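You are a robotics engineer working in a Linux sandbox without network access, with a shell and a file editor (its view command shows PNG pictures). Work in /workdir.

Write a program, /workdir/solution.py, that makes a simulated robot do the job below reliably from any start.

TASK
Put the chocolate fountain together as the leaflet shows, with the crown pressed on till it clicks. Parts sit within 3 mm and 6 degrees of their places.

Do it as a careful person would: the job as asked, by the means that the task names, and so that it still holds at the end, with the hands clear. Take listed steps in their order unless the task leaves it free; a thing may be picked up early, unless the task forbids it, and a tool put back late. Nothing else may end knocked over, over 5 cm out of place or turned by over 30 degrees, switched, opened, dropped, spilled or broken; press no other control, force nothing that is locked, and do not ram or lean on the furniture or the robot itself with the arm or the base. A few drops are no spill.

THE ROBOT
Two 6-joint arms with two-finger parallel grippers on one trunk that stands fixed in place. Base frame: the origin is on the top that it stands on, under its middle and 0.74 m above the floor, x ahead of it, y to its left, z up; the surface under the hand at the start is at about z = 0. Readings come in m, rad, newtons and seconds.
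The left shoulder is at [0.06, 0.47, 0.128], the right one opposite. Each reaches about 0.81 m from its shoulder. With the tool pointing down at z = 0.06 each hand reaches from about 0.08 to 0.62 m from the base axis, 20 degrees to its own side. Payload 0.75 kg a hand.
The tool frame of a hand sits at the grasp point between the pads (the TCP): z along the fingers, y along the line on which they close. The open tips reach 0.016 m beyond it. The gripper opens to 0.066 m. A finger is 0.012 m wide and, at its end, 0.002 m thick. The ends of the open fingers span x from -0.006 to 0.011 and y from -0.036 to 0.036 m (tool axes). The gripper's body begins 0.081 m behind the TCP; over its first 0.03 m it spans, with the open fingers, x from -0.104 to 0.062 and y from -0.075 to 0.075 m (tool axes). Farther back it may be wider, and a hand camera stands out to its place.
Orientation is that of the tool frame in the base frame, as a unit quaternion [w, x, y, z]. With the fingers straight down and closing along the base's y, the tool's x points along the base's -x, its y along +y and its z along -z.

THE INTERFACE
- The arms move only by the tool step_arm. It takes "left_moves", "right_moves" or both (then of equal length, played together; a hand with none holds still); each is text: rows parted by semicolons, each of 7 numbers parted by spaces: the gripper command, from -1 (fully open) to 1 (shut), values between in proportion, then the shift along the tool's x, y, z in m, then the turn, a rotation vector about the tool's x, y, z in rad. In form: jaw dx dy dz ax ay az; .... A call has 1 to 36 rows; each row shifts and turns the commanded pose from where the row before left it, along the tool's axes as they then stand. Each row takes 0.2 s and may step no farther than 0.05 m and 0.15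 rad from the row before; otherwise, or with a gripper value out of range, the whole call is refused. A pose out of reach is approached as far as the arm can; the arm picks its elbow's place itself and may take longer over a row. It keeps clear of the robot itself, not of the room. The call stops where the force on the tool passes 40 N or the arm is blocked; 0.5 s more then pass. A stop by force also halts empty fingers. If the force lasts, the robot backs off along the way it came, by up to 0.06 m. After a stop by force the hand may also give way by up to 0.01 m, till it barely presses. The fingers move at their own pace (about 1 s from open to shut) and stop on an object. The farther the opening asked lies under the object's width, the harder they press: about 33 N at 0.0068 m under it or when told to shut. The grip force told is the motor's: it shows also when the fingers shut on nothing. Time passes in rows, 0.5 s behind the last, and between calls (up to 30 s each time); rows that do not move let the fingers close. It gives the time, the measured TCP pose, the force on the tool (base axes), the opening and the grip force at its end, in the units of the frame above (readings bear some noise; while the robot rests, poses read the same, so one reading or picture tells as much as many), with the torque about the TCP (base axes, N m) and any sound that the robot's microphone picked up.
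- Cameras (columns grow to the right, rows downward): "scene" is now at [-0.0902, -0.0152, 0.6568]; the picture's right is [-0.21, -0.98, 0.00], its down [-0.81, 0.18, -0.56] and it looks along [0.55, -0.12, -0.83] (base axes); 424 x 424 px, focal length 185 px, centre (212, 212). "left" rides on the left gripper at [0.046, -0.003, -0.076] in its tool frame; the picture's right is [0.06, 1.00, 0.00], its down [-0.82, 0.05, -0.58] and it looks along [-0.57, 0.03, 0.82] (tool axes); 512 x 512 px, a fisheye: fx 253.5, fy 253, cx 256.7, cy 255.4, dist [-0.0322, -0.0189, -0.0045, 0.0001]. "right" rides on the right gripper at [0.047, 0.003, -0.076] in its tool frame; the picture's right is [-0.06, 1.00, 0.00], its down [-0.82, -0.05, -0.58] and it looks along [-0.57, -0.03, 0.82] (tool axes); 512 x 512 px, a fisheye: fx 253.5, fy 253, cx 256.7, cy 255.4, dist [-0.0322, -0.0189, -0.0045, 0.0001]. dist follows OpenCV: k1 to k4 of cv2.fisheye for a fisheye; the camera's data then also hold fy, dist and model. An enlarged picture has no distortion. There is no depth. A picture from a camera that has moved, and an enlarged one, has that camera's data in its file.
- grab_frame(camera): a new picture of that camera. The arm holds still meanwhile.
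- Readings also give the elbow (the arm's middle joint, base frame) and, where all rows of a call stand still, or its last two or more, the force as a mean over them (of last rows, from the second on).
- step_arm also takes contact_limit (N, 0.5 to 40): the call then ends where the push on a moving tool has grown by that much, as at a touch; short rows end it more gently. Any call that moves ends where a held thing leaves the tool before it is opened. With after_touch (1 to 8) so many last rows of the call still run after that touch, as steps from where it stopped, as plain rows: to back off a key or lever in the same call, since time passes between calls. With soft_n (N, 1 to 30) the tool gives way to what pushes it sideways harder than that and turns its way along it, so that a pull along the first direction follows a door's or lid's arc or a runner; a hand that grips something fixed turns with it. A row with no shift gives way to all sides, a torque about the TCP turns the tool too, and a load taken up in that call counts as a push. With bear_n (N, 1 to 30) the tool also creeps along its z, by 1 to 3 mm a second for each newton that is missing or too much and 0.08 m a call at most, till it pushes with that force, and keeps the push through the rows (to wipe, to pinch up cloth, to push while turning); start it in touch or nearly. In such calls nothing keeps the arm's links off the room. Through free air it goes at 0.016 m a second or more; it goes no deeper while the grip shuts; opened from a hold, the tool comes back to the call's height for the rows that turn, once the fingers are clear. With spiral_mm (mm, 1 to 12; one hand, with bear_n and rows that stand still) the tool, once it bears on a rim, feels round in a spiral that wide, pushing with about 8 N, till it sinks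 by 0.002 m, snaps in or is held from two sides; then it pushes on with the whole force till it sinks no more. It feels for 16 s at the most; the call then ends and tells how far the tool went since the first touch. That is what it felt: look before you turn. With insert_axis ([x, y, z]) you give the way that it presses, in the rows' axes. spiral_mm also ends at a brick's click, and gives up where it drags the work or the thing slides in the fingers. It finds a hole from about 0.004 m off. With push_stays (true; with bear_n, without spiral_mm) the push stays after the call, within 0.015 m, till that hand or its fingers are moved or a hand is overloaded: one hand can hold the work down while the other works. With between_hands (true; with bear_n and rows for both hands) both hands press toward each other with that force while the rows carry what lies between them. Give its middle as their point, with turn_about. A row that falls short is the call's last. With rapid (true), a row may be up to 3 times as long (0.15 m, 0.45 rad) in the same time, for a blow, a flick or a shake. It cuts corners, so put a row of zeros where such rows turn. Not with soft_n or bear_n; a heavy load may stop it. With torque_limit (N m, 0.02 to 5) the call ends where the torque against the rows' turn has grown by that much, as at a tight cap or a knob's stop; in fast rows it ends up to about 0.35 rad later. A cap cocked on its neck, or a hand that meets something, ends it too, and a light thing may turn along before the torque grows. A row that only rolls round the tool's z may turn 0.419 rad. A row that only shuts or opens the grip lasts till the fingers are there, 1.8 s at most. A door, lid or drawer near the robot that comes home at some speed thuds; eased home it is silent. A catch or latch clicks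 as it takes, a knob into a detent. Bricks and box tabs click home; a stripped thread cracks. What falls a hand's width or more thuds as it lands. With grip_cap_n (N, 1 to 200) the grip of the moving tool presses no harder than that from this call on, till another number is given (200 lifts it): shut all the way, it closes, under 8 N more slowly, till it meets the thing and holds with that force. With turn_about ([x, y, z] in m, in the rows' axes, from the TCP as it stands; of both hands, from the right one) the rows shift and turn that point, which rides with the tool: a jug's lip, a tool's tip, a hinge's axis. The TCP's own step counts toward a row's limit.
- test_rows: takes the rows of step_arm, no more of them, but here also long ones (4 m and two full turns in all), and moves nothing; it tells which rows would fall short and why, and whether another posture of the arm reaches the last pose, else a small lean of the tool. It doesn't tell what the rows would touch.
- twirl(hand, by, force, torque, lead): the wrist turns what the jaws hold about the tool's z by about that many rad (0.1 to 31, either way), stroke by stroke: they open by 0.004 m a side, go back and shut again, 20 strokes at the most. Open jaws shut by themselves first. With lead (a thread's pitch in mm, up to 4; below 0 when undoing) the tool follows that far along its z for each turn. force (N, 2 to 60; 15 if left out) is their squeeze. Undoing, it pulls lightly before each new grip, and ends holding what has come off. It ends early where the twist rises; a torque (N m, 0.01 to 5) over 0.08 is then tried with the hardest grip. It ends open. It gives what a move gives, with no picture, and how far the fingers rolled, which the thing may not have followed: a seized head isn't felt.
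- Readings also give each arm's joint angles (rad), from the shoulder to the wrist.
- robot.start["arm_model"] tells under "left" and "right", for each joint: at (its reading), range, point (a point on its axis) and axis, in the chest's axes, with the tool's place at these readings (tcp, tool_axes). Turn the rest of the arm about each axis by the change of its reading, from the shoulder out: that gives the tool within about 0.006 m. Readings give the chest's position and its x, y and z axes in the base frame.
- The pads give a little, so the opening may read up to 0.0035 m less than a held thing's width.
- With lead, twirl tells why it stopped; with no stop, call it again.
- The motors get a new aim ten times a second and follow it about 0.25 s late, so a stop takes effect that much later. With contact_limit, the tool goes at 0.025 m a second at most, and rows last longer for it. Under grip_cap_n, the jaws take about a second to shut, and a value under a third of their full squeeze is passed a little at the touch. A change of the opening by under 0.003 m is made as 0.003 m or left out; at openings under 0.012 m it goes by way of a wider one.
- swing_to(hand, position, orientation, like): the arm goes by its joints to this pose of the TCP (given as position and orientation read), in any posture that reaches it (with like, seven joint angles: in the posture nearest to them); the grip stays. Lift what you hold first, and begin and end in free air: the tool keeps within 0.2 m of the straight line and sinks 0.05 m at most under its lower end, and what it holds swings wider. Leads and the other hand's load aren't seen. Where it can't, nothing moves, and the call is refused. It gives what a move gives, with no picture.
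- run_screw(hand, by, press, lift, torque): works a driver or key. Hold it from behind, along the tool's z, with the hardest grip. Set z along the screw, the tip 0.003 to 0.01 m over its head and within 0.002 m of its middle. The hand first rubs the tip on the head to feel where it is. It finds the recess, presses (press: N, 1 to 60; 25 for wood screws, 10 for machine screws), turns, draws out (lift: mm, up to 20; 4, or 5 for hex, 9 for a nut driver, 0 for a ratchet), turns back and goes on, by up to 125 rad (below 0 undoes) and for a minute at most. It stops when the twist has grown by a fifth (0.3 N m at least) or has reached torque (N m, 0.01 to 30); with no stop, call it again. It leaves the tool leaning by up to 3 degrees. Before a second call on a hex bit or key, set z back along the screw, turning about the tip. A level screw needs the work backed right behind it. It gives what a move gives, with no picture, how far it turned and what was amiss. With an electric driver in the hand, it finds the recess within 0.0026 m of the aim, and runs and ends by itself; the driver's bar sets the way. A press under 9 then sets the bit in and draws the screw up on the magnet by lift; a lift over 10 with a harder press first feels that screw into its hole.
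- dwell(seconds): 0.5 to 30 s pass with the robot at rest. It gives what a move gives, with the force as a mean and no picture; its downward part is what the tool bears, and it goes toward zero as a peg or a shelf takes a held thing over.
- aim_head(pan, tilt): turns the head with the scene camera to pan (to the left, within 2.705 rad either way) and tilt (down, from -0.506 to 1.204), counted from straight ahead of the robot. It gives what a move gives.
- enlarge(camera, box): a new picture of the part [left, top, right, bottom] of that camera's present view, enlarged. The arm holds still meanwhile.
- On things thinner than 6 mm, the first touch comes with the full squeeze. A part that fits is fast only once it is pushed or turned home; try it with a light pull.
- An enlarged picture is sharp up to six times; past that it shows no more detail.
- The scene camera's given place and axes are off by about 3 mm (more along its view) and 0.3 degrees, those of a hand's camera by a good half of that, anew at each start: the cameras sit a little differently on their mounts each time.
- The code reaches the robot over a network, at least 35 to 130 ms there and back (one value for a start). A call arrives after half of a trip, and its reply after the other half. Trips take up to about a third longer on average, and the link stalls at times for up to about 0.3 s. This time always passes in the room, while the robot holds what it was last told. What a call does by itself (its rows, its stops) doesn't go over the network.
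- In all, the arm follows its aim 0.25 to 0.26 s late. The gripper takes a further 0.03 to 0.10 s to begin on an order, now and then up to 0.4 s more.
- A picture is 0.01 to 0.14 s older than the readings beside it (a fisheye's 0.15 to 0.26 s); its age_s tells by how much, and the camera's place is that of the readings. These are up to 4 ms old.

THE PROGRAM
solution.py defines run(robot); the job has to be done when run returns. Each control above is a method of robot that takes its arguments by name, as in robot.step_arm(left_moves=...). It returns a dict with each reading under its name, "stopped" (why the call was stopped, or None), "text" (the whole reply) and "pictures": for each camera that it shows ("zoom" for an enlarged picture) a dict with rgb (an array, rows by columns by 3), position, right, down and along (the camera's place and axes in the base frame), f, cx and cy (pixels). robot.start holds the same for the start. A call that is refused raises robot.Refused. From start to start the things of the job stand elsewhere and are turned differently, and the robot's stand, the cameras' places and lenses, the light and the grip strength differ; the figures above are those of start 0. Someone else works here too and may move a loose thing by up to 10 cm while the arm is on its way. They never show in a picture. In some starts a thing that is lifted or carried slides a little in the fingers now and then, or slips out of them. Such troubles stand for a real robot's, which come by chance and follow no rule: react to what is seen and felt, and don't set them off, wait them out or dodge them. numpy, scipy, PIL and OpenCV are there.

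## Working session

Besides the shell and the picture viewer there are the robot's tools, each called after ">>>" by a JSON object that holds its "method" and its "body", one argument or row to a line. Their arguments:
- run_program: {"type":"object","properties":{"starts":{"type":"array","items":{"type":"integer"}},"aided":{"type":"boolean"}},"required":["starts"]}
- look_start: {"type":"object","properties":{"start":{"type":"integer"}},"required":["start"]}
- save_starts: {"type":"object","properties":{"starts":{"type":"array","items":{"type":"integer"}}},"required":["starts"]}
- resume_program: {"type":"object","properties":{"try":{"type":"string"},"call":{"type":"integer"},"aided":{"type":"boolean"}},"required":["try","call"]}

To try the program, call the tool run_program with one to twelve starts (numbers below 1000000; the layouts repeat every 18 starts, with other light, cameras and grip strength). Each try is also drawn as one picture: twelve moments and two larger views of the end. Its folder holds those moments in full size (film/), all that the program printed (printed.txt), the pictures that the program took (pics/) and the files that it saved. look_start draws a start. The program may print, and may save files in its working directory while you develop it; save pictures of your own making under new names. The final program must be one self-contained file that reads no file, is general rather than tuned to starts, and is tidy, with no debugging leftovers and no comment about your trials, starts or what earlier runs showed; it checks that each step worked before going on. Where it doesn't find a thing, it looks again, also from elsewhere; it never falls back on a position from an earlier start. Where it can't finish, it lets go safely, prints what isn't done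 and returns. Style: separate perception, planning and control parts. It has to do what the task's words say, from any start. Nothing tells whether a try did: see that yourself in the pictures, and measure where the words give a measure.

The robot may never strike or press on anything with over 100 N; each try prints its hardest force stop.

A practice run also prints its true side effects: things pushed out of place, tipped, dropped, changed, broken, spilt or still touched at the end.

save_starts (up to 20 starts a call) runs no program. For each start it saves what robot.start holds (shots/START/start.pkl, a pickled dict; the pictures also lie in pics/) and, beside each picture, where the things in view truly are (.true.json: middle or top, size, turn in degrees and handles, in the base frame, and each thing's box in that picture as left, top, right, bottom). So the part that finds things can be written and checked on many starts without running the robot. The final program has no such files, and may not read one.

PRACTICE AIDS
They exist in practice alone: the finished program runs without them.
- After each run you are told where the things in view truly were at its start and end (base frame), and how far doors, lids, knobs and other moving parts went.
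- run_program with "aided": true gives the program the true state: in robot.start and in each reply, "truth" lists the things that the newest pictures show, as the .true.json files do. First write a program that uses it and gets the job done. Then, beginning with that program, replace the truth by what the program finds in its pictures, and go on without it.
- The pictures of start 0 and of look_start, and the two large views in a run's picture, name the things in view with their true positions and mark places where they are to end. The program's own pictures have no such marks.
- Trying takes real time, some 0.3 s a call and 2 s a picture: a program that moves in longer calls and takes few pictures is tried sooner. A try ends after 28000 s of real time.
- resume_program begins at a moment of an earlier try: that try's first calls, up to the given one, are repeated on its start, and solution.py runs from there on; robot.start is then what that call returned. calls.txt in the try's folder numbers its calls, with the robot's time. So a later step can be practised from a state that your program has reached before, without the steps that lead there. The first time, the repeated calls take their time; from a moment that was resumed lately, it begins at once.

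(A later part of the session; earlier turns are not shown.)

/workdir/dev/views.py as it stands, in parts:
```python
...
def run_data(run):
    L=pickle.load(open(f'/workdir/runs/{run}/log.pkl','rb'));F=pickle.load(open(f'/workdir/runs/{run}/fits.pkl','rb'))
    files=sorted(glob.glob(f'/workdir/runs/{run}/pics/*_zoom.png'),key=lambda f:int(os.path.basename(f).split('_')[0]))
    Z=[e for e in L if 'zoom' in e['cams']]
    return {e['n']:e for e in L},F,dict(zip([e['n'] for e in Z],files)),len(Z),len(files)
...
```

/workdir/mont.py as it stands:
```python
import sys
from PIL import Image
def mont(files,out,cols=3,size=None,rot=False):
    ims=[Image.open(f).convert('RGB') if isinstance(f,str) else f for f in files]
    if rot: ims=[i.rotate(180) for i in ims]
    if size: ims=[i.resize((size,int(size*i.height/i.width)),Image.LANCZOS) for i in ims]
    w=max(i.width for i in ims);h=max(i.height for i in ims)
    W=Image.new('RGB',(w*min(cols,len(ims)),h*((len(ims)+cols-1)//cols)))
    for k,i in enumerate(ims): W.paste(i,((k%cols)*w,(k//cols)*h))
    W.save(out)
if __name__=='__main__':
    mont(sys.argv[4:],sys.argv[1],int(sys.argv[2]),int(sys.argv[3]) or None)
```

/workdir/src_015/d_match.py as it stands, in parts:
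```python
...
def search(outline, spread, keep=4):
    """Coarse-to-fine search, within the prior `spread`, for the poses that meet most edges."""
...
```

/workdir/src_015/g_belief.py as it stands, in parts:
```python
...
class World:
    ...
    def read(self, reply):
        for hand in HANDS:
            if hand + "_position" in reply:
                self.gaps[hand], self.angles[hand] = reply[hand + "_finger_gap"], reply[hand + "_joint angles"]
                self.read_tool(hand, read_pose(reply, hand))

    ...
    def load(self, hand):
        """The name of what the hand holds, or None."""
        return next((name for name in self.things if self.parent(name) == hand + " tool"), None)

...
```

```bash
cd /workdir; for s in 9 10 11 12 13 14 15 16 17 18 20 25; do echo "## $s: $(grep GATE runs/015_start$s/trace.txt | sed 's/.*GATE //' | awk '{printf "%s%s ", substr($0,1,2), ($NF=="True"?"+":"-")}')"; grep "SETBACK\|SEARCH\|TRUTH" runs/015_start$s/trace.txt | cut -c1-130; done
```

```text
## 9: ba+ au+ to+ to+ to+ la+ la+ mi+ mi+ sm+ cr+ gu+ gu+ 
## 10: ba+ au+ to+ to+ to+ la+ la+ mi+ mi+ sm+ cr+ gu+ gu+ 
## 11: ba+ au+ to+ to+ to+ la+ la+ mi+ mi+ sm+ cr+ gu+ gu+ 
[231] TRUTH large tier [0.273, -0.307, 0.018] -> [0.24, -0.266, 0.018] tilt 0
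[233] SETBACK the large tier is not where it was
[249] SEARCH scene large tier [ 0.07 -0.51  0.47 -0.11] True [ 241.02 -270.34    0.02] lean 0 on None cpu 2
## 12: ba+ au+ to+ to+ to+ la+ la+ mi+ mi+ sm+ cr+ gu+ gu+ 
[221] TRUTH auger [0.164, -0.012, 0.171] -> [0.168, -0.01, 0.171] tilt 2
[252] TRUTH large tier [0.076, -0.21, 0.018] -> [0.006, -0.279, 0.018] tilt 0
[253] SETBACK the large tier is not where it was
[272] SEARCH scene large tier [-0.12 -0.41  0.28 -0.01] True [  10.45 -277.25    0.02] lean 0 on None cpu 2
## 13: ba+ au+ to+ to+ to+ la+ la+ mi+ mi+ sm+ cr+ gu+ gu+ 
## 14: ba+ au+ to+ to+ to- to- to- to- to- to- to+ to+ to+ la+ la+ mi+ mi+ sm+ cr+ gu+ gu+ 
[50] TRUTH basin [0.205, 0.141, 0.018] -> [0.166, 0.217, 0.018] tilt 0
[51] SETBACK the basin is not where it was
[72] SEARCH scene basin [ 0.01 -0.06  0.41  0.34] True [165.91 213.96   0.03] lean 0 on None cpu 2
[233] TRUTH auger [0.294, -0.097, 0.171] -> [0.293, -0.102, 0.172] tilt 6
[305] TRUTH auger [0.293, -0.098, 0.172] -> [0.298, -0.094, 0.171] tilt 1
[317] TRUTH auger [0.298, -0.093, 0.171] -> [0.295, -0.096, 0.171] tilt 2
[339] TRUTH auger [0.299, -0.093, 0.171] -> [0.295, -0.097, 0.171] tilt 3
[459] SETBACK the tower catches
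[461] TRUTH auger [0.294, -0.095, 0.171] -> [0.286, -0.102, 0.172] tilt 10
[464] TRUTH auger [0.285, -0.098, 0.174] -> [0.287, -0.097, 0.179] tilt 8
[465] TRUTH auger [0.287, -0.097, 0.179] -> [0.289, -0.095, 0.172] tilt 6
[468] TRUTH auger [0.292, -0.093, 0.171] -> [0.296, -0.092, 0.171] tilt 2
[498] SEARCH scene tower [ 0.12 -0.12  0.52  0.28] True [310.89  77.57  -0.04] lean 0 on None cpu 25
## 15: ba+ au+ to+ to+ to+ la+ la+ mi+ mi+ sm+ cr+ gu+ gu+ 
[318] SETBACK the right arm stopped short: stopped in row 9 (right hand): the held thing left the tool; the commanded pose is now 
[336] SEARCH scene middle tier [ 0.01 -0.56  0.41 -0.16] True [ 214.49 -367.07   -0.01] lean 0 on None cpu 10
## 16: ba+ au+ to+ to+ to+ la+ la+ mi+ mi+ sm+ cr+ gu+ gu+ 
[379] TRUTH small tier [0.475, 0.078, 0.018] -> [0.426, 0.109, 0.018] tilt 0
[380] SETBACK the small tier is not where it was
[394] SEARCH scene small tier [ 0.28 -0.12  0.68  0.28] True [427.67 106.04   0.01] lean 0 on None cpu 1
## 17: ba+ au+ to+ to+ to+ la+ la+ mi+ mi+ sm+ cr+ gu+ gu+ 
## 18: ba+ au+ to+ to+ to+ la+ la+ mi+ mi+ sm+ cr+ gu+ gu+ 
[43] TRUTH basin [0.34, 0.171, 0.018] -> [0.307, 0.122, 0.018] tilt 0
## 20: ba+ au+ to+ to+ to+ la+ la+ mi+ mi+ sm+ cr+ gu+ gu+ 
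[325] SETBACK the right arm stopped short: stopped in row 7 (right hand): the held thing left the tool; the commanded pose is now 
[344] SEARCH scene middle tier [ 0.23 -0.65  0.63 -0.25] True [ 430.17 -449.27   -0.04] lean 0 on None cpu 12
## 25: ba+ au+ to+ to+ to+ la+ la+ mi+ mi+ sm- sm- sm+ cr- cr- cr+ gu+ gu- gu- gu- gu- gu- gu+ 
[161] SETBACK the fingers have not got the tower
[182] SEARCH scene tower [ 0.12 -0.7   0.52 -0.38] True [ 316.6  -578.35   -0.02] lean 0 on None cpu 17
[195] SETBACK the fingers have not got the tower
[216] SEARCH scene tower [ 0.11 -0.7   0.51 -0.38] True [ 314.27 -581.55   -0.01] lean 0 on None cpu 19
```

```bash
cd /workdir; awk -F'[][]' '$2>=185 && $2<=262' runs/015_start14/trace.txt | grep -v "  fit\|  move\|  hold" | cut -c1-140 | head -70
```

```text
[187] RESULT auger [ 0.06  0.48 -0.11] lean 0.1 [0.087, 0.255] [0.298, -0.094, 0.171] 0
[193] == fetch tower right tips 90 tilt 50 bearing 350 t 785
[195]     jaw right 0.0628 0.0624 0.0
[206]     jaw right 0 0.0398 32.7
[206] == lift tower  t 810
[208] == carry tower  t 814
[212]   OBS tower True off [ -1.18  -0.63 200.61  -0.87   2.39   0.12] sd [1.28 1.09 1.41 0.35 0.44] on lean 0.1
[212] == watch tower  t 831
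[212]     jaw left 0.066 0.0659 None
[213] == insert tower  t 842
[216]   OBS tower True off [ -0.78  -0.7  201.56  -0.78   2.38   0.09] sd [1.16 0.99 1.17 0.33 0.43] on lean 0.1
[220]   OBS tower True off [ -0.28   1.04 205.43   0.14   0.25   0.39] sd [1.12 0.93 1.12 0.31 0.43] on lean 0.1
[221]    stroke 197.5 [  1.22  -1.04 197.86  -0.13  -0.08   0.5 ]
[222]    stroke 189.7 [  0.01   1.03 193.95   0.23  -0.24  -1.05]
[223]    stroke 187.7 [ -0.49  -0.1  186.24  -0.22  -0.01  -1.15]
[224]    stroke 181.5 [ -0.59   0.71 181.33   0.     0.09  -1.11]
[227]   OBS tower True off [ -1.19   0.31 181.62  -0.44   0.26  -1.05] sd [1.07 0.88 1.07 0.32 0.43] on lean 0.1
[228]    stroke 174.0 [  0.8   -1.28 173.71  -0.1   -0.16  -0.99]
[229]   GATE tower 178.0 True
[230]    stroke 165.3 [ -1.08  -2.   165.9   -0.11   0.21  -0.76]
[231]    stroke 157.7 [  1.19  -0.67 156.55  -0.11  -0.06  -0.47]
[232]    stroke 148.5 [ -0.19   1.03 149.34   0.21  -0.01   0.05]
[233] TRUTH auger [0.294, -0.097, 0.171] -> [0.293, -0.102, 0.172] tilt 6
[233]    stroke 141.1 [ -0.01  -0.59 139.14  -0.53  -0.11   0.33]
[234]    stroke 131.6 [  1.    -0.44 133.09   0.05  -0.07   0.25]
[235]    stroke 124.8 [  0.25   0.69 125.39   0.12  -0.08   0.51]
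[236]    stroke 116.5 [  1.16  -0.07 118.64   0.02  -0.23   0.39]
[237]    stroke 116.5 [  1.21  -0.44 116.79  -0.24  -0.14   0.24]
[240]   OBS tower True off [  1.81   1.71 116.87   0.73  -0.79   0.37] sd [0.91 0.73 0.95 0.34 0.45] on lean 0.1
[242]    stroke 109.0 [ -0.7    0.24 108.31  -0.03  -0.01   0.11]
[243]   GATE tower 113.0 True
[244]    stroke 99.9 [ 0.52  1.15 99.41  0.04 -0.17  1.74]
[245]    stroke 91.0 [ 0.22  0.24 92.01  0.04 -0.07  1.4 ]
[246]    stroke 83.5 [-1.44  0.99 84.31  0.21  0.21  1.76]
[247]    stroke 75.7 [ 0.12  0.47 77.18  0.18  0.02  1.49]
[248]    stroke 68.4 [ 0.12 -0.96 66.95 -0.11  0.14 -1.59]
[249]    stroke 58.4 [-0.32  1.4  59.38  0.2  -0.12  0.43]
[250]    stroke 50.6 [-0.68  0.41 47.83 -0.16  0.19  0.17]
[251]    stroke 39.7 [-0.33  0.05 40.48  0.04 -0.17  0.81]
[252]    stroke 32.2 [ 1.04  0.18 32.39  0.04 -0.17  0.33]
[253]    stroke 23.9 [ 3.5   4.09 31.98  1.09 -0.71  0.77]
[254]    stroke 28.7 [ 1.85  2.7  32.01  0.58 -0.44  0.97]
[255]    stroke 28.7 [ 1.19  1.84 31.98  0.42 -0.12  0.95]
[258]   OBS tower True off [ 3.65  5.99 32.63  2.62 -1.7   0.95] sd [0.86 0.56 0.81 0.36 0.49] on lean 0.0
```

```bash
cd /workdir; awk -F'[][]' '$2>=148 && $2<=163 || $2>=186 && $2<=196' runs/015_start25/trace.txt | cut -c1-170 | head -70
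```

```text
[149]     move left 1 dq [107.24 -50.75   9.49 -45.5   34.94  77.39] miss [ 0.18 -0.11  0.21 -0.02  0.39 -0.05] [-2.01 -0.09 -1.5 ] F [-1.5, -0.6, 0.2]
[150]     jaw right 0.0628 0.0627 0.1
[152]     move right 1 dq [-28.94  16.26   6.89 -62.27  44.3  166.71] miss [-0.1   0.03  0.33 -0.06 -0.15  0.2 ] [-0.84 -0.95 -1.38] F [1.3, 0.0, -0.5]
[153]       fit scene basin  sup 0.75 len 2930 share 0.93 surprise 1.1 scale 1.9 [-0.11  0.28  0.52 -0.01 -0.03  0.02]
[153]       fit scene auger  sup 0.72 len 1755 share 1.00 surprise 0.3 scale 2.1 [ 0.01 -0.06  0.03 -0.02 -0.    0.08]
[153]       fit scene base  sup 0.66 len 480 share 0.17 surprise 0.3 scale 1.8 [ 0.03 -0.04  0.03 -0.    0.   -0.  ]
[154]       fit right tower  sup 0.70 len 1065 share 1.00 surprise 0.6 scale 1.1 [-1.29  0.28 -0.22 -0.13  0.15 -0.04]
[155]     move right 2 dq [ 0.1   3.25  4.18  0.77 -5.91  4.68] miss [ 0.03  0.07 -0.11  0.08 -0.01  0.  ] [ 0.42  0.48 -0.13] F [-3.1, 0.0, -2.3]
[156]       fit right tower  sup 0.71 len 1990 share 1.00 surprise 0.6 scale 2.1 [0.21 0.02 0.16 0.11 0.01 0.01]
[157]     move right 2 dq [-5.04 -0.34  6.93 -2.63 -7.83  0.77] miss [-0.   -0.08 -0.05 -0.02 -0.03 -0.14] [0.36 0.01 0.45] F [-2.1, -0.5, -1.0]
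[158]       fit right tower  sup 0.68 len 820 share 1.00 surprise 0.5 scale 1.0 [-0.04  0.02  0.27 -0.08  0.03  0.01]
[159]     move right 2 dq [-4.23  0.85  4.54 -2.63 -6.05  1.06] miss [-0.06 -0.05  0.12 -0.04 -0.14 -0.05] [-0.33 -0.36 -0.34] F [2.1, -0.7, -1.2]
[160]       fit right tower  sup 0.68 len 1795 share 1.00 surprise 0.6 scale 2.4 [-0.16 -0.39  0.21  0.04  0.   -0.  ]
[161]     jaw right 0 0.0454 26.1
[161] SETBACK the fingers have not got the tower
[161] == abandon tower  t 690
[163]     jaw right 0.0528 0.0524 0.1
[186]       fit right tower  sup 0.75 len 1835 share 1.00 surprise 0.6 scale 1.8 [-0.76 -1.22  0.   -0.   -0.06 -0.  ]
[187]     move right 2 dq [-0.26  2.05  4.78  1.38 -6.21  3.77] miss [-0.02 -0.01  0.12  0.22 -0.04 -0.09] [-0.62  0.49 -0.67] F [-4.3, -1.7, -1.0]
[188]       fit right tower  sup 0.71 len 2075 share 1.00 surprise 0.4 scale 2.1 [ 0.15 -0.26 -0.23 -0.02 -0.02  0.  ]
[189]     move right 2 dq [-2.88 -2.19  9.46 -1.14 -7.75  1.35] miss [-0.07  0.03 -0.16  0.14  0.1   0.08] [0.32 0.11 0.29] F [4.1, 0.9, -0.7]
[190]       fit right tower  sup 0.67 len 835 share 1.00 surprise 0.5 scale 1.0 [ 0.18 -0.    0.18 -0.07  0.04 -0.  ]
[191]     move right 2 dq [-2.55 -0.82  6.59 -1.34 -5.97  0.9 ] miss [ 0.14 -0.4   0.22  0.03 -0.15  0.08] [-0.37  0.71  0.93] F [-1.9, -0.7, 1.1]
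[192]       fit right tower  sup 0.68 len 1865 share 1.00 surprise 0.5 scale 2.4 [-0.35 -0.33 -0.17  0.02 -0.02 -0.01]
[193]     move right 1 dq [ 0.    0.35  0.   -0.3   0.   -0.21] miss [-0.03  0.27 -0.01 -0.1  -0.11  0.19] [ 0.26 -0.44 -1.28] F [0.3, -1.0, -0.7]
[194]     move right 1 dq [ 0.   -0.31  0.    0.16  0.   -0.23] miss [-0.01  0.19 -0.07 -0.11  0.1   0.25] [ 0.07 -0.38 -0.3 ] F [-2.6, -0.3, -1.7]
[195]     jaw right 0 0.0454 26.2
[195] SETBACK the fingers have not got the tower
[195] == abandon tower  t 787
```

```bash
cd /workdir; awk -F'[][]' '$2>=207 && $2<=258' runs/015_start14/trace.txt | grep "  fit\|hold" | cut -c1-140 | head -70;  cd runs/015_start14; python ../../mont.py ../../pics/m.png 3 500 o_0225* o_0226* o_0227* o_0238* o_0239* o_0240* o_0256* o_0257* o_0258*
```

```text
[208]       fit right tower  sup 0.41 len 805 share 0.90 surprise 2.7 scale 1.1 [12.5  -3.42  3.26 -1.27 -4.31  0.  ]
[208]       fit right tower LEAP sup 0.39 len 870 share 0.92 surprise 1.3 scale 1.1 [15.35 -4.25  1.81 -1.55 -5.27  0.  ]
[208]     hold [-5.82 -0.15  2.27] [ 0.39 -4.78 -0.47] gap 0.0398
[210]       fit right tower  sup 0.47 len 835 share 0.93 surprise 2.6 scale 1.1 [-0.92  0.63 -1.5   1.74  1.67  0.  ]
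[210]       fit right tower LEAP sup 0.49 len 810 share 0.94 surprise 1.5 scale 1.1 [-0.36  0.34 -4.18  1.47  3.87  0.  ]
[210]     hold [-6.49 -1.81  4.78] [-0.49 -2.83  0.58] gap 0.0397
[211]       fit right tower  sup 0.48 len 835 share 0.93 surprise 0.7 scale 1.1 [ 0.07 -0.17 -0.08  0.05  0.01 -0.  ]
[211]       fit right tower LEAP sup 0.50 len 810 share 0.94 surprise 1.2 scale 1.1 [ 0.97 -0.54 -3.05 -0.13  2.14  0.  ]
[211]       fit right auger  sup 0.28 len 525 share 0.77 surprise 0.6 scale 0.9 [-1.65  0.31  0.23  0.09  0.04  0.01]
[211]       fit right auger LEAP sup 0.24 len 585 share 0.87 surprise 0.5 scale 0.9 [ 2.63 -4.13 -0.05  0.05 -0.06 -0.67]
[211]       fit right basin  sup 0.71 len 520 share 0.72 surprise 0.6 scale 0.8 [-1.39  0.24  0.92  0.02  0.09 -0.  ]
[211]       fit right base  sup 0.74 len 85 share 0.13 surprise 1.0 scale 0.8 [ 0.91  0.43 -0.16  0.03 -0.06 -0.  ]
[211]     hold [-6.36 -1.94  4.78] [-0.51 -2.8   0.61] gap 0.0397
[212]       fit scene tower  sup 0.08 len 1330 share 0.75 surprise 2.0 scale 3.3 [-2.2  -0.68  1.16  0.21 -0.36  0.06]
[212]       fit scene auger  sup 0.40 len 930 share 0.93 surprise 0.3 scale 2.4 [ 0.05 -0.07 -0.03 -0.   -0.07  0.  ]
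[212]       fit scene auger LEAP sup 0.40 len 930 share 0.93 surprise 0.4 scale 2.4 [ 0.08 -0.26  0.04 -0.04 -0.12 -1.34]
[212]       fit scene basin  sup 0.81 len 590 share 0.83 surprise 0.5 scale 2.2 [ 0.06  0.07  0.15  0.01 -0.01  0.01]
[214]       fit right tower  sup 0.48 len 835 share 0.93 surprise 0.5 scale 1.1 [ 0.05 -0.09 -0.05  0.03  0.04  0.  ]
[214]       fit right tower LEAP sup 0.50 len 805 share 0.94 surprise 1.0 scale 1.1 [ 0.82 -0.36 -2.63 -0.06  1.91 -0.  ]
[214]       fit right basin  sup 0.68 len 525 share 0.72 surprise 0.4 scale 0.8 [ 0.23 -0.25  0.28 -0.01 -0.02  0.  ]
[214]       fit right auger  sup 0.31 len 535 share 0.79 surprise 0.5 scale 0.9 [ 0.17 -0.17 -0.03  0.07 -0.02  0.01]
[214]       fit right base  sup 0.57 len 70 share 0.11 surprise 0.3 scale 0.8 [ 0.14 -0.06 -0.06 -0.01 -0.01  0.  ]
[214]     hold [-6.41 -2.    4.84] [-0.53 -2.78  0.63] gap 0.0397
[215]       fit scene tower  sup 0.11 len 1295 share 0.73 surprise 2.6 scale 3.3 [-2.14 -1.17  2.11  0.37 -0.21  0.06]
[215]       fit scene auger  sup 0.38 len 910 share 0.94 surprise 0.2 scale 2.4 [-0.02 -0.02  0.   -0.04 -0.05 -0.  ]
[215]       fit scene auger LEAP sup 0.38 len 910 share 0.94 surprise 0.3 scale 2.4 [-0.05 -0.2   0.13 -0.06 -0.07 -0.93]
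[215]       fit scene basin  sup 0.81 len 490 share 0.71 surprise 0.3 scale 2.2 [ 0.06  0.04  0.06 -0.   -0.    0.  ]
[216]       fit left tower  sup 0.18 len 1130 share 0.72 surprise 3.5 scale 2.8 [ 8.08 -3.97 -1.55  0.57  1.23  0.69]
[216]       fit left auger  sup 0.46 len 210 share 1.00 surprise 0.9 scale 1.9 [ 0.39 -1.1  -1.69  0.06  0.11 -0.14]
[218]       fit right tower  sup 0.46 len 830 share 0.93 surprise 1.3 scale 1.1 [ 0.04  0.02 -0.34  0.18  0.39  0.  ]
[218]       fit right tower LEAP sup 0.50 len 825 share 0.94 surprise 0.7 scale 1.1 [ 0.35  0.   -1.78  0.34  1.67  0.  ]
[218]       fit right auger  sup 0.35 len 595 share 0.87 surprise 0.2 scale 0.9 [-0.08 -0.05  0.03  0.03 -0.06  0.  ]
[218]       fit right auger LEAP sup 0.34 len 595 share 0.87 surprise 0.1 scale 0.9 [-0.07 -0.05  0.1   0.02 -0.04  0.43]
[218]       fit right basin  sup 0.65 len 495 share 0.77 surprise 0.2 scale 0.8 [ 0.03 -0.06  0.21  0.   -0.01  0.  ]
[218]     hold [-6.56 -2.09  5.33] [-0.61 -2.43  0.73] gap 0.0397
[219]       fit scene tower  sup 0.10 len 1310 share 0.72 surprise 2.8 scale 3.3 [-2.44 -0.98  2.03  0.31 -0.28  0.03]
[219]       fit scene auger  sup 0.40 len 845 share 1.00 surprise 0.1 scale 2.4 [ 0.02 -0.03  0.01  0.01 -0.02 -0.21]
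[219]       fit scene auger LEAP sup 0.39 len 840 share 1.00 surprise 0.2 scale 2.4 [-0.03 -0.23  0.16 -0.02 -0.03 -1.66]
[219]       fit scene basin  sup 0.81 len 520 share 0.77 surprise 0.1 scale 2.2 [ 0.03 -0.01 -0.   -0.01 -0.   -0.  ]
[220]       fit left tower  sup 0.09 len 1240 share 0.76 surprise 0.7 scale 3.1 [-0.34 -0.28 -0.21  0.12  0.23 -0.  ]
[220]       fit left auger  sup 0.40 len 220 share 1.00 surprise 1.7 scale 2.0 [ 0.02  0.33  0.75  0.1  -0.01  0.01]
[225]       fit right tower  sup 0.44 len 835 share 0.94 surprise 1.3 scale 1.1 [ 0.06 -0.12 -0.17 -0.04  0.42  0.  ]
[225]       fit right tower LEAP sup 0.39 len 890 share 0.94 surprise 0.9 scale 1.1 [ 1.53 -0.72 -1.8  -1.04 -1.36  0.  ]
[225]       fit right basin  sup 0.74 len 545 share 0.72 surprise 0.2 scale 0.9 [-0.12 -0.07  0.13 -0.    0.01 -0.  ]
[225]       fit right auger  sup 0.32 len 530 share 0.71 surprise 0.6 scale 0.9 [ 0.11 -0.46 -0.03  0.05  0.07  0.03]
[225]     hold [-6.87 -2.04  5.84] [-0.54 -2.02  0.64] gap 0.0397
[226]       fit scene tower  sup 0.07 len 1270 share 0.68 surprise 2.8 scale 3.2 [-2.57 -0.8   1.56  0.28 -0.25 -0.  ]
[226]       fit scene auger  sup 0.35 len 1055 share 0.81 surprise 2.0 scale 2.4 [ 0.16 -0.41 -0.19  0.36  0.27  0.14]
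[226]       fit scene auger LEAP sup 0.36 len 1055 share 0.81 surprise 0.8 scale 2.4 [ 0.23 -0.76 -0.13  0.19  0.18  2.25]
[226]       fit scene basin  sup 0.65 len 685 share 0.81 surprise 0.9 scale 2.2 [-0.03  0.2   0.24  0.01  0.    0.01]
[227]       fit left tower  sup 0.07 len 1820 share 0.97 surprise 1.4 scale 3.6 [0.41 0.31 0.02 0.34 0.71 0.01]
[227]       fit left auger  sup 0.28 len 475 share 1.00 surprise 2.5 scale 2.5 [ 1.79 -0.48  0.97 -0.03 -0.14 -0.63]
[227]       fit left auger LEAP sup 0.30 len 475 share 1.00 surprise 0.7 scale 2.5 [ 2.34 -0.16  0.83  0.02 -0.08 -4.89]
[229]       fit right tower  sup 0.45 len 835 share 0.94 surprise 1.1 scale 1.1 [ 0.37 -0.15 -0.39 -0.07  0.2   0.  ]
[229]       fit right tower LEAP sup 0.45 len 900 share 0.95 surprise 0.8 scale 1.1 [ 2.39 -0.73 -3.53 -0.52 -0.87  0.  ]
[229]     hold [-7.03 -1.98  6.41] [-0.47 -1.84  0.57] gap 0.0397
[238]       fit right tower  sup 0.46 len 835 share 0.94 surprise 1.7 scale 1.1 [ 2.26 -0.26 -0.57 -0.07 -1.23 -0.  ]
[238]       fit right tower LEAP sup 0.47 len 900 share 0.95 surprise 0.9 scale 1.1 [ 4.46 -0.71 -3.25 -0.27 -3.24 -0.  ]
[238]       fit right basin  sup 0.74 len 750 share 0.74 surprise 0.9 scale 0.9 [ 1.05 -0.65 -0.45 -0.04 -0.06  0.01]
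[238]       fit right auger  sup 0.12 len 370 share 0.44 surprise 0.9 scale 1.0 [-0.29  0.3   0.16 -0.03  0.01  0.04]
[238]       fit right base  sup 0.33 len 65 share 0.09 surprise 0.2 scale 0.9 [ 0.1   0.01 -0.01  0.   -0.   -0.  ]
[238]     hold [-6.65 -2.03  6.87] [-0.57 -3.04  0.68] gap 0.0397
[239]       fit scene basin  sup 0.69 len 1540 share 0.74 surprise 0.6 scale 2.2 [-0.16 -0.11  0.35  0.    0.01  0.  ]
[239]       fit scene tower  sup 0.02 len 1375 share 0.68 surprise 0.2 scale 2.8 [-0.14  0.03  0.04  0.01  0.01 -0.  ]
[239]       fit scene auger  sup 0.20 len 1045 share 0.51 surprise 1.3 scale 2.4 [0.03 0.43 0.19 0.14 0.06 0.13]
[239]       fit scene base  sup 0.14 len 150 share 0.09 surprise 0.2 scale 2.1 [-0.   -0.06  0.01 -0.   -0.   -0.  ]
[240]       fit left auger  sup 0.14 len 1495 share 0.60 surprise 2.8 scale 3.7 [ 2.66 -1.27  0.76 -0.13 -0.16 -0.28]
[240]       fit left auger LEAP sup 0.20 len 1480 share 0.60 surprise 1.0 scale 3.6 [ 7.86 -1.19 -0.59  0.18  0.18  1.49]
[240]       fit left tower  sup 0.08 len 1245 share 1.00 surprise 3.2 scale 4.6 [ 2.57 -0.86 -0.94  0.29  0.95  0.14]
[240]       fit left basin  sup 0.43 len 565 share 0.80 surprise 0.4 scale 3.3 [-0.44 -0.43 -0.17 -0.11  0.03 -0.  ]
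```

View /workdir/pics/m.png

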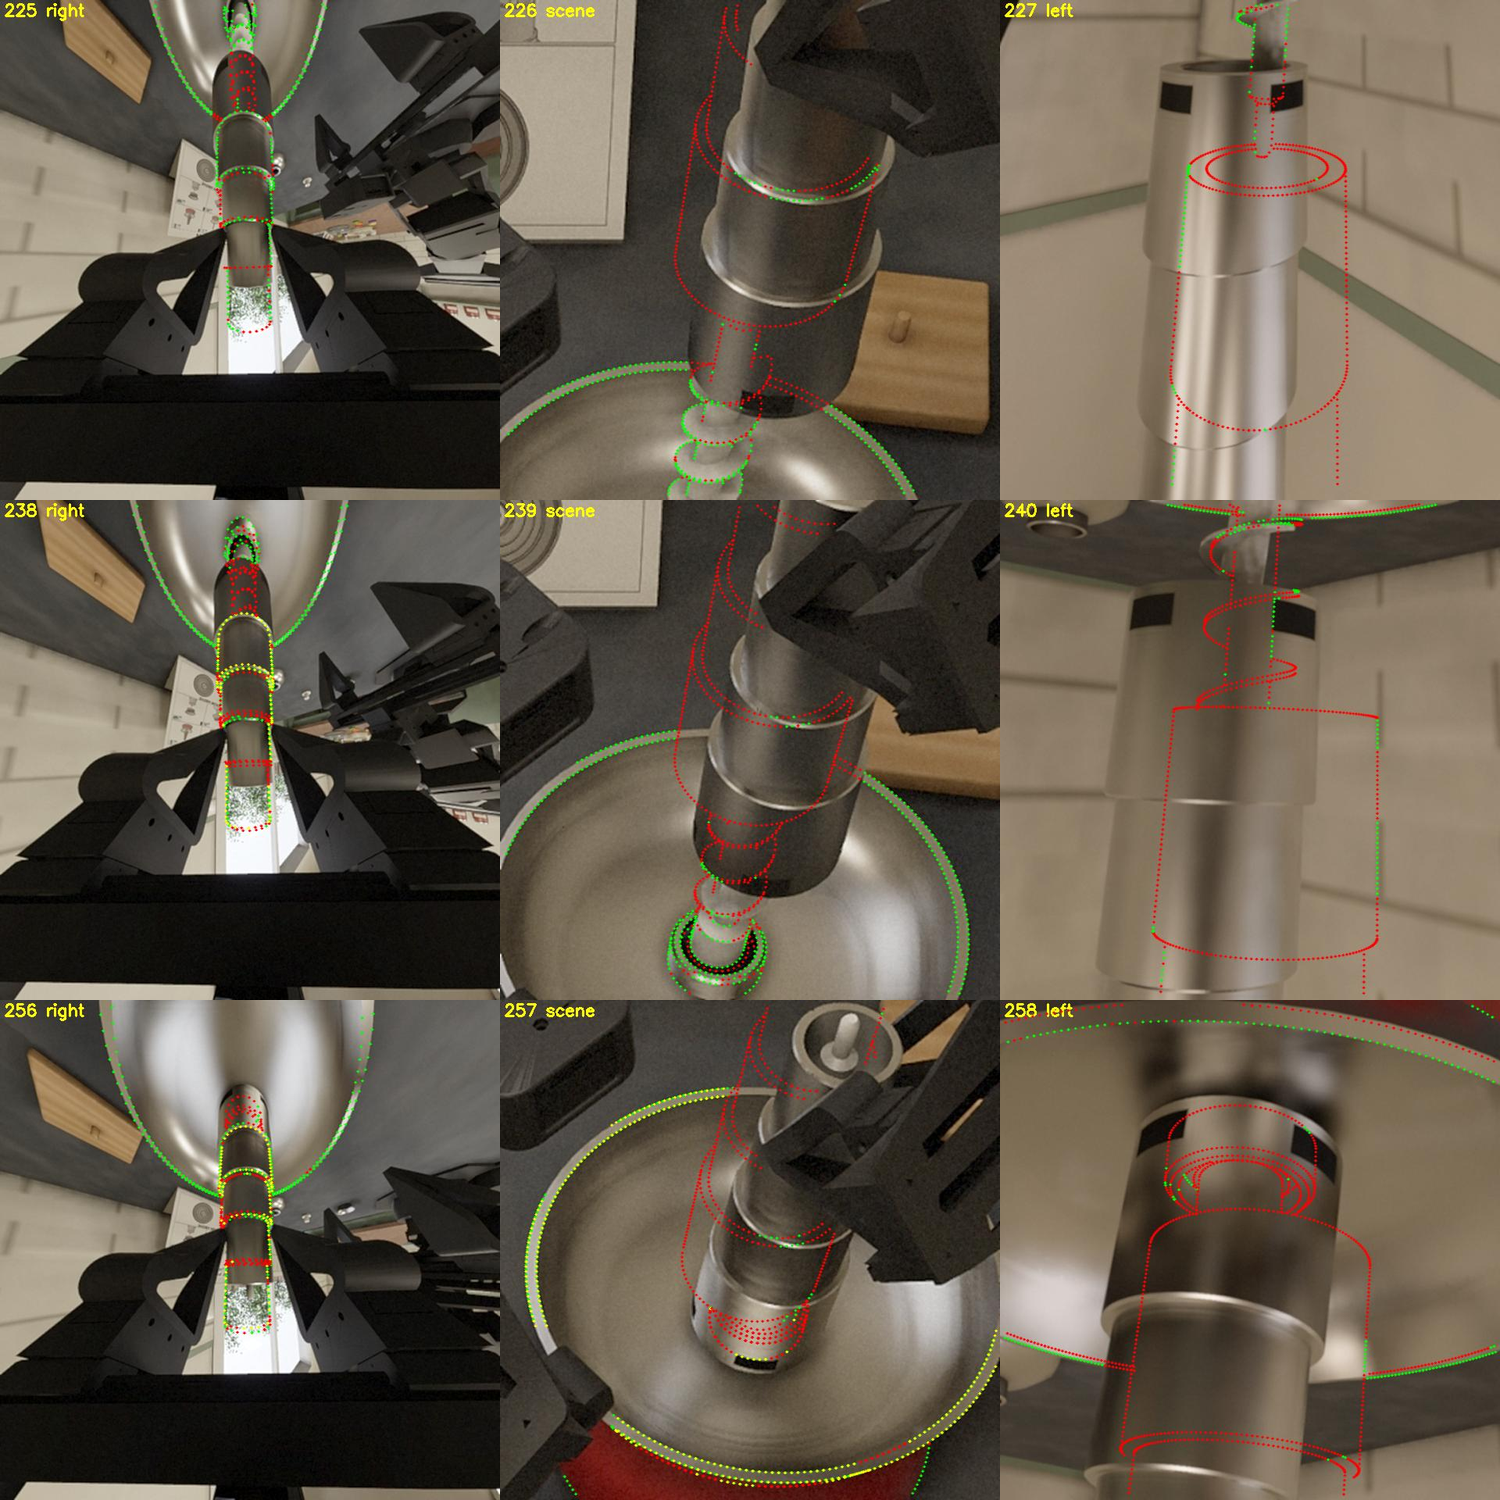

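```bash
cd /workdir; python - <<'E'
import re,glob,numpy as np
for f in sorted(glob.glob('runs/01[45]_*/trace.txt')):
    prev=None;part=None;stage=None
    for l in open(f):
        m=re.search(r'== (\w+) (\w+( tier)?)',l)
        if m:
            stage,part=m[1],m[2]
            if stage=='lift': prev=np.zeros(6)
        m=re.search(r'hold \[(.*?)\] \[(.*?)\] gap ([\d.]+)',l)
        if m:
            v=np.array((m[1]+' '+m[2]).split(),float)
            if np.linalg.norm((v-prev)[:3])>3.5 or np.linalg.norm((v-prev)[3:])>3: print(f[5:16],l[:6],stage,part,(v-prev).round(1),m[3])
            prev=v
E
python - <<'E'
import re,glob,collections,numpy as np
d=collections.defaultdict(list)
for f in glob.glob('/workdir/runs/015_*/trace.txt'):
    L=open(f).read().split('\n');part=None
    for i,l in enumerate(L):
        m=re.search(r'== (\w+) (\w+( tier)?)',l)
        if m: stage,part=m[1],m[2];hand=(re.search(r'(left|right) tips',l) or [0,globals().get('hand')])[1]
        m=re.search(r'fit (\w+) (.+?)  sup ([\d.]+) len (\d+) share ([\d.]+) surprise ([\d.]+)',l)
        if m and m[2]==part and stage in('lift','carry','insert') and int(m[4])>300 and not('t14' in f and part=='tower'): d[part,'own' if m[1]==hand else 'scene' if m[1]=='scene' else 'other'].append(float(m[3]))
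for k,v in sorted(d.items()): print(k,len(v),np.percentile(v,[0,2,10,50]).round(2))
E
```

```text
014_start1/ [216]  lift tower [11.5 -0.1 10.1 -0.6  0.   0.7] 0.0398
014_start1/ [218]  carry tower [ 2.8  0.2  3.7  0.4 -3.  -0.5] 0.0398
014_start4/ [493]  insert crown [ 1.1 -0.6 -3.3  2.9  0.6 -2. ] 0.0513
014_start5/ [477]  carry crown [ 0.6 -0.8 -3.7  4.2 -2.  -4.2] 0.0505
014_start6/ [600]  carry guide [ 2.3  0.   2.7  0.1 -1.3 -0. ] 0.0162
015_start12 [173]  lift tower [16.   0.1 14.6  0.6 -0.4 -0.7] 0.0402
015_start12 [199]  insert tower [ 4.1  0.2  3.3 -0.4  0.2  0.4] 0.0398
015_start14 [208]  lift tower [-5.8 -0.2  2.3  0.4 -4.8 -0.5] 0.0398
015_start14 [475]  carry tower [ 3.3 -0.2  1.2 -0.4 -7.6  0.4] 0.0398
015_start17 [55]   carry basin [ 1.8  0.   6.6 -0.1  1.6  0. ] 0.0357
015_start18 [388]  carry small tier [ 2.8  0.   2.6 -0.  -0.1  0. ] 0.0394
015_start18 [455]  insert crown [ 0.3 -0.1 -1.   0.2  7.5 -0.1] 0.0528
015_start20 [477]  carry crown [ 0.3 -0.1 -1.2  0.3  6.7 -0.2] 0.0515
015_start20 [502]  insert crown [ 0.   0.  -0.4  0.   4.5 -0. ] 0.0512
015_start25 [442]  lift small tier [ 4.4  0.   1.2  0.3  0.  -0.3] 0.0395
('auger', 'other') 44 [0.61 0.61 0.65 0.7 ]
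('auger', 'own') 92 [0.51 0.52 0.58 0.65]
('auger', 'scene') 56 [0.56 0.57 0.58 0.62]
('basin', 'other') 37 [0.44 0.45 0.53 0.59]
('basin', 'own') 85 [0.53 0.54 0.57 0.69]
('basin', 'scene') 49 [0.62 0.66 0.69 0.76]
('crown', 'other') 45 [0.37 0.38 0.46 0.65]
('crown', 'own') 93 [0.43 0.54 0.58 0.68]
('crown', 'scene') 54 [0.65 0.66 0.68 0.73]
('guide', 'other') 52 [0.25 0.29 0.59 0.68]
('guide', 'own') 116 [0.57 0.6  0.64 0.73]
('guide', 'scene') 59 [0.3  0.34 0.65 0.71]
('large tier', 'other') 48 [0.54 0.59 0.6  0.66]
('large tier', 'own') 107 [0.52 0.58 0.63 0.72]
('large tier', 'scene') 60 [0.53 0.6  0.64 0.71]
('middle tier', 'other') 48 [0.45 0.56 0.62 0.72]
('middle tier', 'own') 108 [0.54 0.55 0.59 0.68]
('middle tier', 'scene') 60 [0.54 0.55 0.64 0.71]
('small tier', 'other') 38 [0.57 0.57 0.6  0.69]
('small tier', 'own') 86 [0.58 0.6  0.64 0.71]
('small tier', 'scene') 50 [0.41 0.43 0.55 0.71]
('tower', 'other') 56 [0.46 0.61 0.66 0.76]
('tower', 'own') 122 [0.32 0.46 0.55 0.66]
('tower', 'scene') 67 [0.57 0.6  0.62 0.7 ]
```

```bash
cd /workdir; n=$(grep "== fetch small" runs/015_start25/trace.txt | tail -1 | awk -F'[][]' '{print $2}'); awk -F'[][]' -v n=$n '$2>=n && $2<=n+85' runs/015_start25/trace.txt | grep "OBS\|GATE\|stroke\|==\|hold\|jaw" | cut -c1-140 | head -60
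```

```text
[420] == fetch small tier left tips 25 tilt 45 bearing 280 t 1369
[422]     jaw left 0.063 0.063 0.0
[440]     jaw left 0 0.0395 25.4
[440] == lift small tier  t 1401
[442]     hold [4.43 0.02 1.16] [ 0.28  0.02 -0.28] gap 0.0395
[442] == carry small tier  t 1405
[444]     hold [4.22 0.16 0.85] [ 0.25  0.13 -0.25] gap 0.0395
[445]     hold [4.27 0.14 0.92] [ 0.26  0.08 -0.26] gap 0.0395
[446]   OBS small tier True off [ -4.52   0.1  101.96  -0.12  -0.52  -0.32] sd [0.49 0.32 0.49 0.27 0.29] on lean 0.1
[446] == watch small tier  t 1419
[447]     jaw right 0.066 0.0661 0.1
[448] == insert small tier  t 1434
[449]     hold [4.46 0.03 0.98] [ 0.23 -0.06 -0.23] gap 0.0395
[451]   OBS small tier True off [ -3.85  -0.27 102.73  -0.31  -0.55  -0.26] sd [0.25 0.2  0.21 0.15 0.16] on lean 0.1
[455]    stroke 91.8 [-0.05 -1.12 91.7  -0.09  0.16 -2.26]
[456]    stroke 82.9 [-0.42  0.09 85.86 -0.38 -0.27 -2.46]
[457]    stroke 78.2 [ 0.16 -0.2  78.12 -0.06  0.01 -2.2 ]
[458]    stroke 70.5 [-0.27 -1.18 71.75 -0.23  0.17 -2.25]
[459]    stroke 63.7 [ 1.63 -1.18 61.76  0.29 -0.14 -2.19]
[460]    stroke 54.6 [ 1.12 -0.98 53.41 -0.02 -0.14 -2.21]
[461]    stroke 47.5 [-0.12 -0.1  50.07 -0.27 -0.05 -2.22]
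[462]    stroke 47.5 [ 0.18  0.35 47.87 -0.21  0.15 -1.97]
[463]     hold [4.44 0.   1.11] [ 0.22 -0.11 -0.22] gap 0.0395
[465]   OBS small tier True off [-0.72 -1.43 48.84 -0.21 -0.02 -1.99] sd [0.28 0.19 0.22 0.17 0.18] on lean 0.1
[468]    stroke 40.0 [ 0.19 -0.89 45.64 -0.16 -0.01 -2.22]
[469]    stroke 40.0 [-0.11  0.2  42.22  0.18 -0.05 -2.3 ]
[470]    stroke 40.0 [-0.23 -0.48 42.72  0.01  0.22 -2.07]
[471]    stroke 40.0 [ 1.78 -0.76 43.2  -0.09 -0.33 -1.94]
[471]   GATE small tier 44.0 False
[472]     hold [ 4.44 -0.02  1.04] [ 0.2  -0.08 -0.2 ] gap 0.0395
[474]   OBS small tier True off [ 1.02 -1.67 43.76 -0.14 -0.34 -1.95] sd [0.31 0.2  0.22 0.17 0.18] on lean 0.0
[477]    stroke 40.0 [ 1.98 -1.33 44.54 -0.68 -0.46 -1.82]
[478]    stroke 40.0 [ 0.35  0.29 42.25  0.21 -0.12 -2.26]
[479]    stroke 40.0 [ 0.27 -0.62 43.73 -0.26 -0.02 -2.22]
[480]    stroke 40.0 [ 0.03 -0.35 43.34 -0.12 -0.15 -2.34]
[480]   GATE small tier 44.0 False
[481]     hold [4.43 0.   1.07] [ 0.21  0.05 -0.21] gap 0.0395
[483]   OBS small tier True off [-0.68 -1.73 44.29 -0.06 -0.2  -5.43] sd [0.32 0.2  0.23 0.18 0.19] on lean 0.1
[487]    stroke 40.0 [-0.02  0.3  43.37 -0.36  0.02 -3.14]
[488]    stroke 40.0 [-0.15  0.83 40.91  0.14  0.2  -3.37]
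[489]     hold [ 4.43 -0.02  1.03] [ 0.21  0.05 -0.21] gap 0.0395
[489]   GATE small tier 44.0 True
[490]    stroke 32.7 [ 1.8  -0.55 36.42 -0.61 -0.32 -3.  ]
[491]    stroke 28.6 [-0.07  0.04 31.48 -0.12  0.07 -3.58]
[492]    stroke 23.0 [ 0.43 -0.19 23.67 -0.13  0.18 -3.35]
[493]    stroke 14.9 [ 0.6  -0.55 16.66 -0.2   0.09 -3.38]
[494]    stroke 10.3 [ 0.84 -1.   13.28 -0.38 -0.04 -3.29]
[495]    stroke 5.4 [-0.11  0.4   6.81 -0.11  0.16 -3.49]
[496]    stroke 2.2 [ 0.68  0.18  5.52  0.08 -0.07 -3.65]
[497]    stroke -2.5 [ 0.34 -0.75 -0.02 -0.38  0.01 -3.67]
[498]     hold [ 4.36 -0.01  0.93] [ 0.21 -0.06 -0.21] gap 0.0395
[500]   OBS small tier True off [ 0.05 -0.77  0.66 -0.37 -0.17 -3.65] sd [0.18 0.16 0.2  0.17 0.17] on lean 0.4
[500] == let_go small tier  t 1570
[502]     jaw left 0.053 0.0535 0.1
```

```bash
cd /workdir/dev; python - <<'E'
from views import *
rows=[]
for run in ['015_start14','015_start25','015_start9']:
    L,F,files,*_=run_data(run)
    for n,e in L.items():
        if e['call']=='enlarge' and e['kw']['camera']!='scene':
            b=np.array(e['kw']['box']);c=(b[:2]+b[2:])/2-256;s=b[2]-b[0];f=e['cams']['zoom']['f']
            far=np.linalg.norm(np.abs(c)+s/2)
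            rows.append((s,*c,far,f,f*s/512/253))
rows=np.array(rows);bad=rows[rows[:,5]<.75];print(len(rows),len(bad));print(bad[::max(len(bad)//14,1)]);good=rows[rows[:,5]>=.75];print(good[np.argsort(-good[:,3])[::40][:8]]);print(good[:,3].max(),bad[:,3].min())
E
cd ../runs/015_start14;  python ../../mont.py ../../pics/m.png 3 500 o_0205* o_0208* ../015_start12/o_0173*
```

```text
572 342
[[ 317.     -0.5   -68.5   277.15  119.4     0.29]
 [ 142.     -7.   -185.    267.62  119.4     0.13]
 [ 171.     -6.5  -153.5   256.1   338.9     0.45]
 [ 171.     -6.5  -136.5   240.31  409.3     0.54]
 [ 199.     -3.5  -126.5   248.36  348.6     0.54]
 [ 244.     -3.    -90.    246.11  310.8     0.59]
 [ 219.     -5.5   -58.5   203.59  440.5     0.74]
 [ 174.     -7.   -169.    272.71  119.4     0.16]
 [ 136.    -13.    178.    258.99  352.6     0.37]
 [ 204.     -7.   -141.    266.33  177.7     0.28]
 [ 244.     -2.   -102.    256.03  284.3     0.54]
 [ 209.     -3.5  -109.5   239.71  371.6     0.6 ]
 [ 188.     -7.   -159.    272.42  119.4     0.17]
 [ 255.      1.5   -91.5   254.17  276.5     0.54]
 [ 132.     -2.   -123.    200.86  659.8     0.67]]
[[ 201.     -3.5   -69.5   199.29  485.7     0.75]
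 [ 171.    -10.5   -73.5   185.73  601.5     0.79]
 [ 143.      7.5   -63.5   156.42  777.8     0.86]
 [ 146.      6.    -46.    142.84  785.      0.88]
 [ 111.     -3.5   -60.5   130.14 1045.5     0.9 ]
 [ 116.     -8.    -38.    116.5  1036.2     0.93]]
199.28873525616044 187.2431574183687
```

View /workdir/pics/m.png

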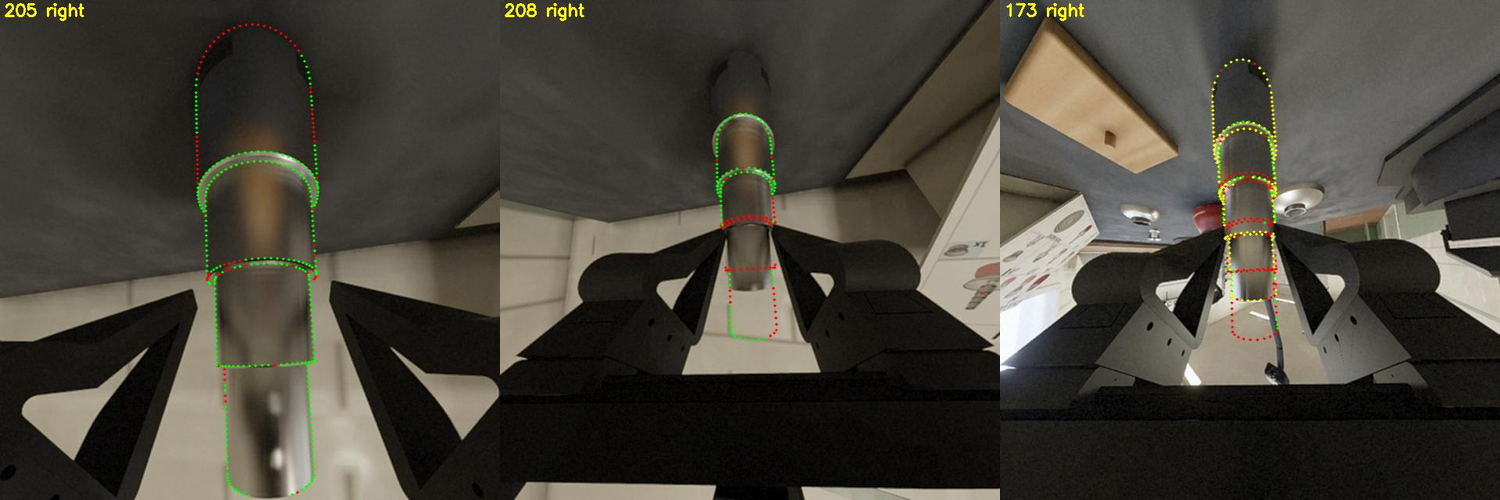

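```bash
cd /workdir/dev; python - <<'E'
from views import *
rows=[]
for run in ['015_start14','015_start25','015_start9','015_start10','015_start11']:
    L,F,files,*_=run_data(run);st=pickle.load(open('/workdir/shots/0/start.pkl','rb'))
    for n,e in L.items():
        if e['call']=='enlarge' and e['kw']['camera']!='scene':
            b=np.array(e['kw']['box']);c=(b[:2]+b[2:])/2-256;s=b[2]-b[0];z=e['cams']['zoom'];f=z['f']
            far=np.linalg.norm(np.abs(c)+s/2)
            rows.append((far,s,*c,f,(0-z['cx'])/f,(512-z['cx'])/f,(0-z['cy'])/f,(512-z['cy'])/f))
rows=np.array(rows);r=rows[np.argsort(rows[:,0])];r=r[r[:,0]>235];print(len(rows),len(r),(r[:,4]<200).sum());print(r[::len(r)//26])
print(st['pictures']['left']['f'],st['pictures']['left']['dist'])
for i in range(0,18,3): p=pickle.load(open(f'/workdir/shots/{i}/start.pkl','rb'))['pictures']['right'];print(p['f'],p['cx'],p['cy'],p['dist'])
E
```

```text
875 399 191
[[ 235.05  182.     -4.   -124.    416.5    -0.65    0.58   -1.36   -0.13]
 [ 236.81  287.     -0.5   -44.5   280.1    -0.93    0.9    -1.27    0.56]
 [ 239.52  233.      0.5   -92.5   338.6    -0.76    0.75   -1.38    0.13]
 [ 241.14  237.      3.5   -89.5   332.5    -0.74    0.8    -1.39    0.15]
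 [ 243.19  248.      2.    -84.    311.7    -0.81    0.83   -1.42    0.22]
 [ 244.5   184.     -6.   -132.    377.8    -0.73    0.62   -1.51   -0.16]
 [ 246.83  236.      5.    -96.    321.8    -0.75    0.84   -1.48    0.11]
 [ 248.47  173.     -7.5  -143.5   372.2    -0.76    0.62   -1.6    -0.23]
 [ 251.08  237.     -2.5  -101.5   306.6    -0.87    0.8    -1.58    0.09]
 [ 252.62  317.     -4.5   -34.5   229.2    -1.18    1.05   -1.48    0.76]
 [ 254.23  171.     -6.5  -151.5   347.7    -0.8     0.67   -1.74   -0.26]
 [ 256.18  200.     -2.   -135.    316.2    -0.84    0.78   -1.76   -0.14]
 [ 257.9   195.     -6.5  -138.5   313.6    -0.89    0.74   -1.79   -0.16]
 [ 260.    257.     -3.5   -95.5   261.3    -1.03    0.93   -1.78    0.18]
 [ 262.27  208.     -4.   -135.    176.2    -2.14    0.76   -2.14    0.76]
 [ 265.01  208.      4.   -138.    119.4    -2.14    2.15   -2.14    2.15]
 [ 267.62  142.     -7.   -185.    119.4    -2.14    2.15   -2.14    2.15]
 [ 268.21  146.     -7.   -183.    119.4    -2.14    2.15   -2.14    2.15]
 [ 269.74  155.     -7.5  -178.5   119.4    -2.14    2.15   -2.14    2.15]
 [ 271.54  185.     -3.5  -161.5   119.4    -2.14    2.15   -2.14    2.15]
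 [ 272.24  196.     -5.   -154.    119.4    -2.14    2.15   -2.14    2.15]
 [ 272.42  188.     -7.   -159.    119.4    -2.14    2.15   -2.14    2.15]
 [ 272.75  269.      0.5  -102.5   119.4    -2.14    2.15   -2.14    2.15]
 [ 273.54  276.     -2.    -97.    119.4    -2.14    2.15   -2.14    2.15]
 [ 275.18  204.    -13.   -148.    119.4    -2.14    2.15   -2.14    2.15]
 [ 277.15  317.      0.5   -68.5   119.4    -2.14    2.15   -2.14    2.15]
 [ 278.88  317.     -3.5   -68.5   119.4    -2.14    2.15   -2.14    2.15]]
253.5 [-0.03 -0.02 -0.    0.  ]
253.5 256.7 255.4 [-0.03 -0.02 -0.    0.  ]
253.5 256.7 255.4 [-0.03 -0.02 -0.    0.  ]
253.5 256.7 255.4 [-0.03 -0.02 -0.    0.  ]
253.5 256.7 255.4 [-0.03 -0.02 -0.    0.  ]
253.5 256.7 255.4 [-0.03 -0.02 -0.    0.  ]
253.5 256.7 255.4 [-0.03 -0.02 -0.    0.  ]
```

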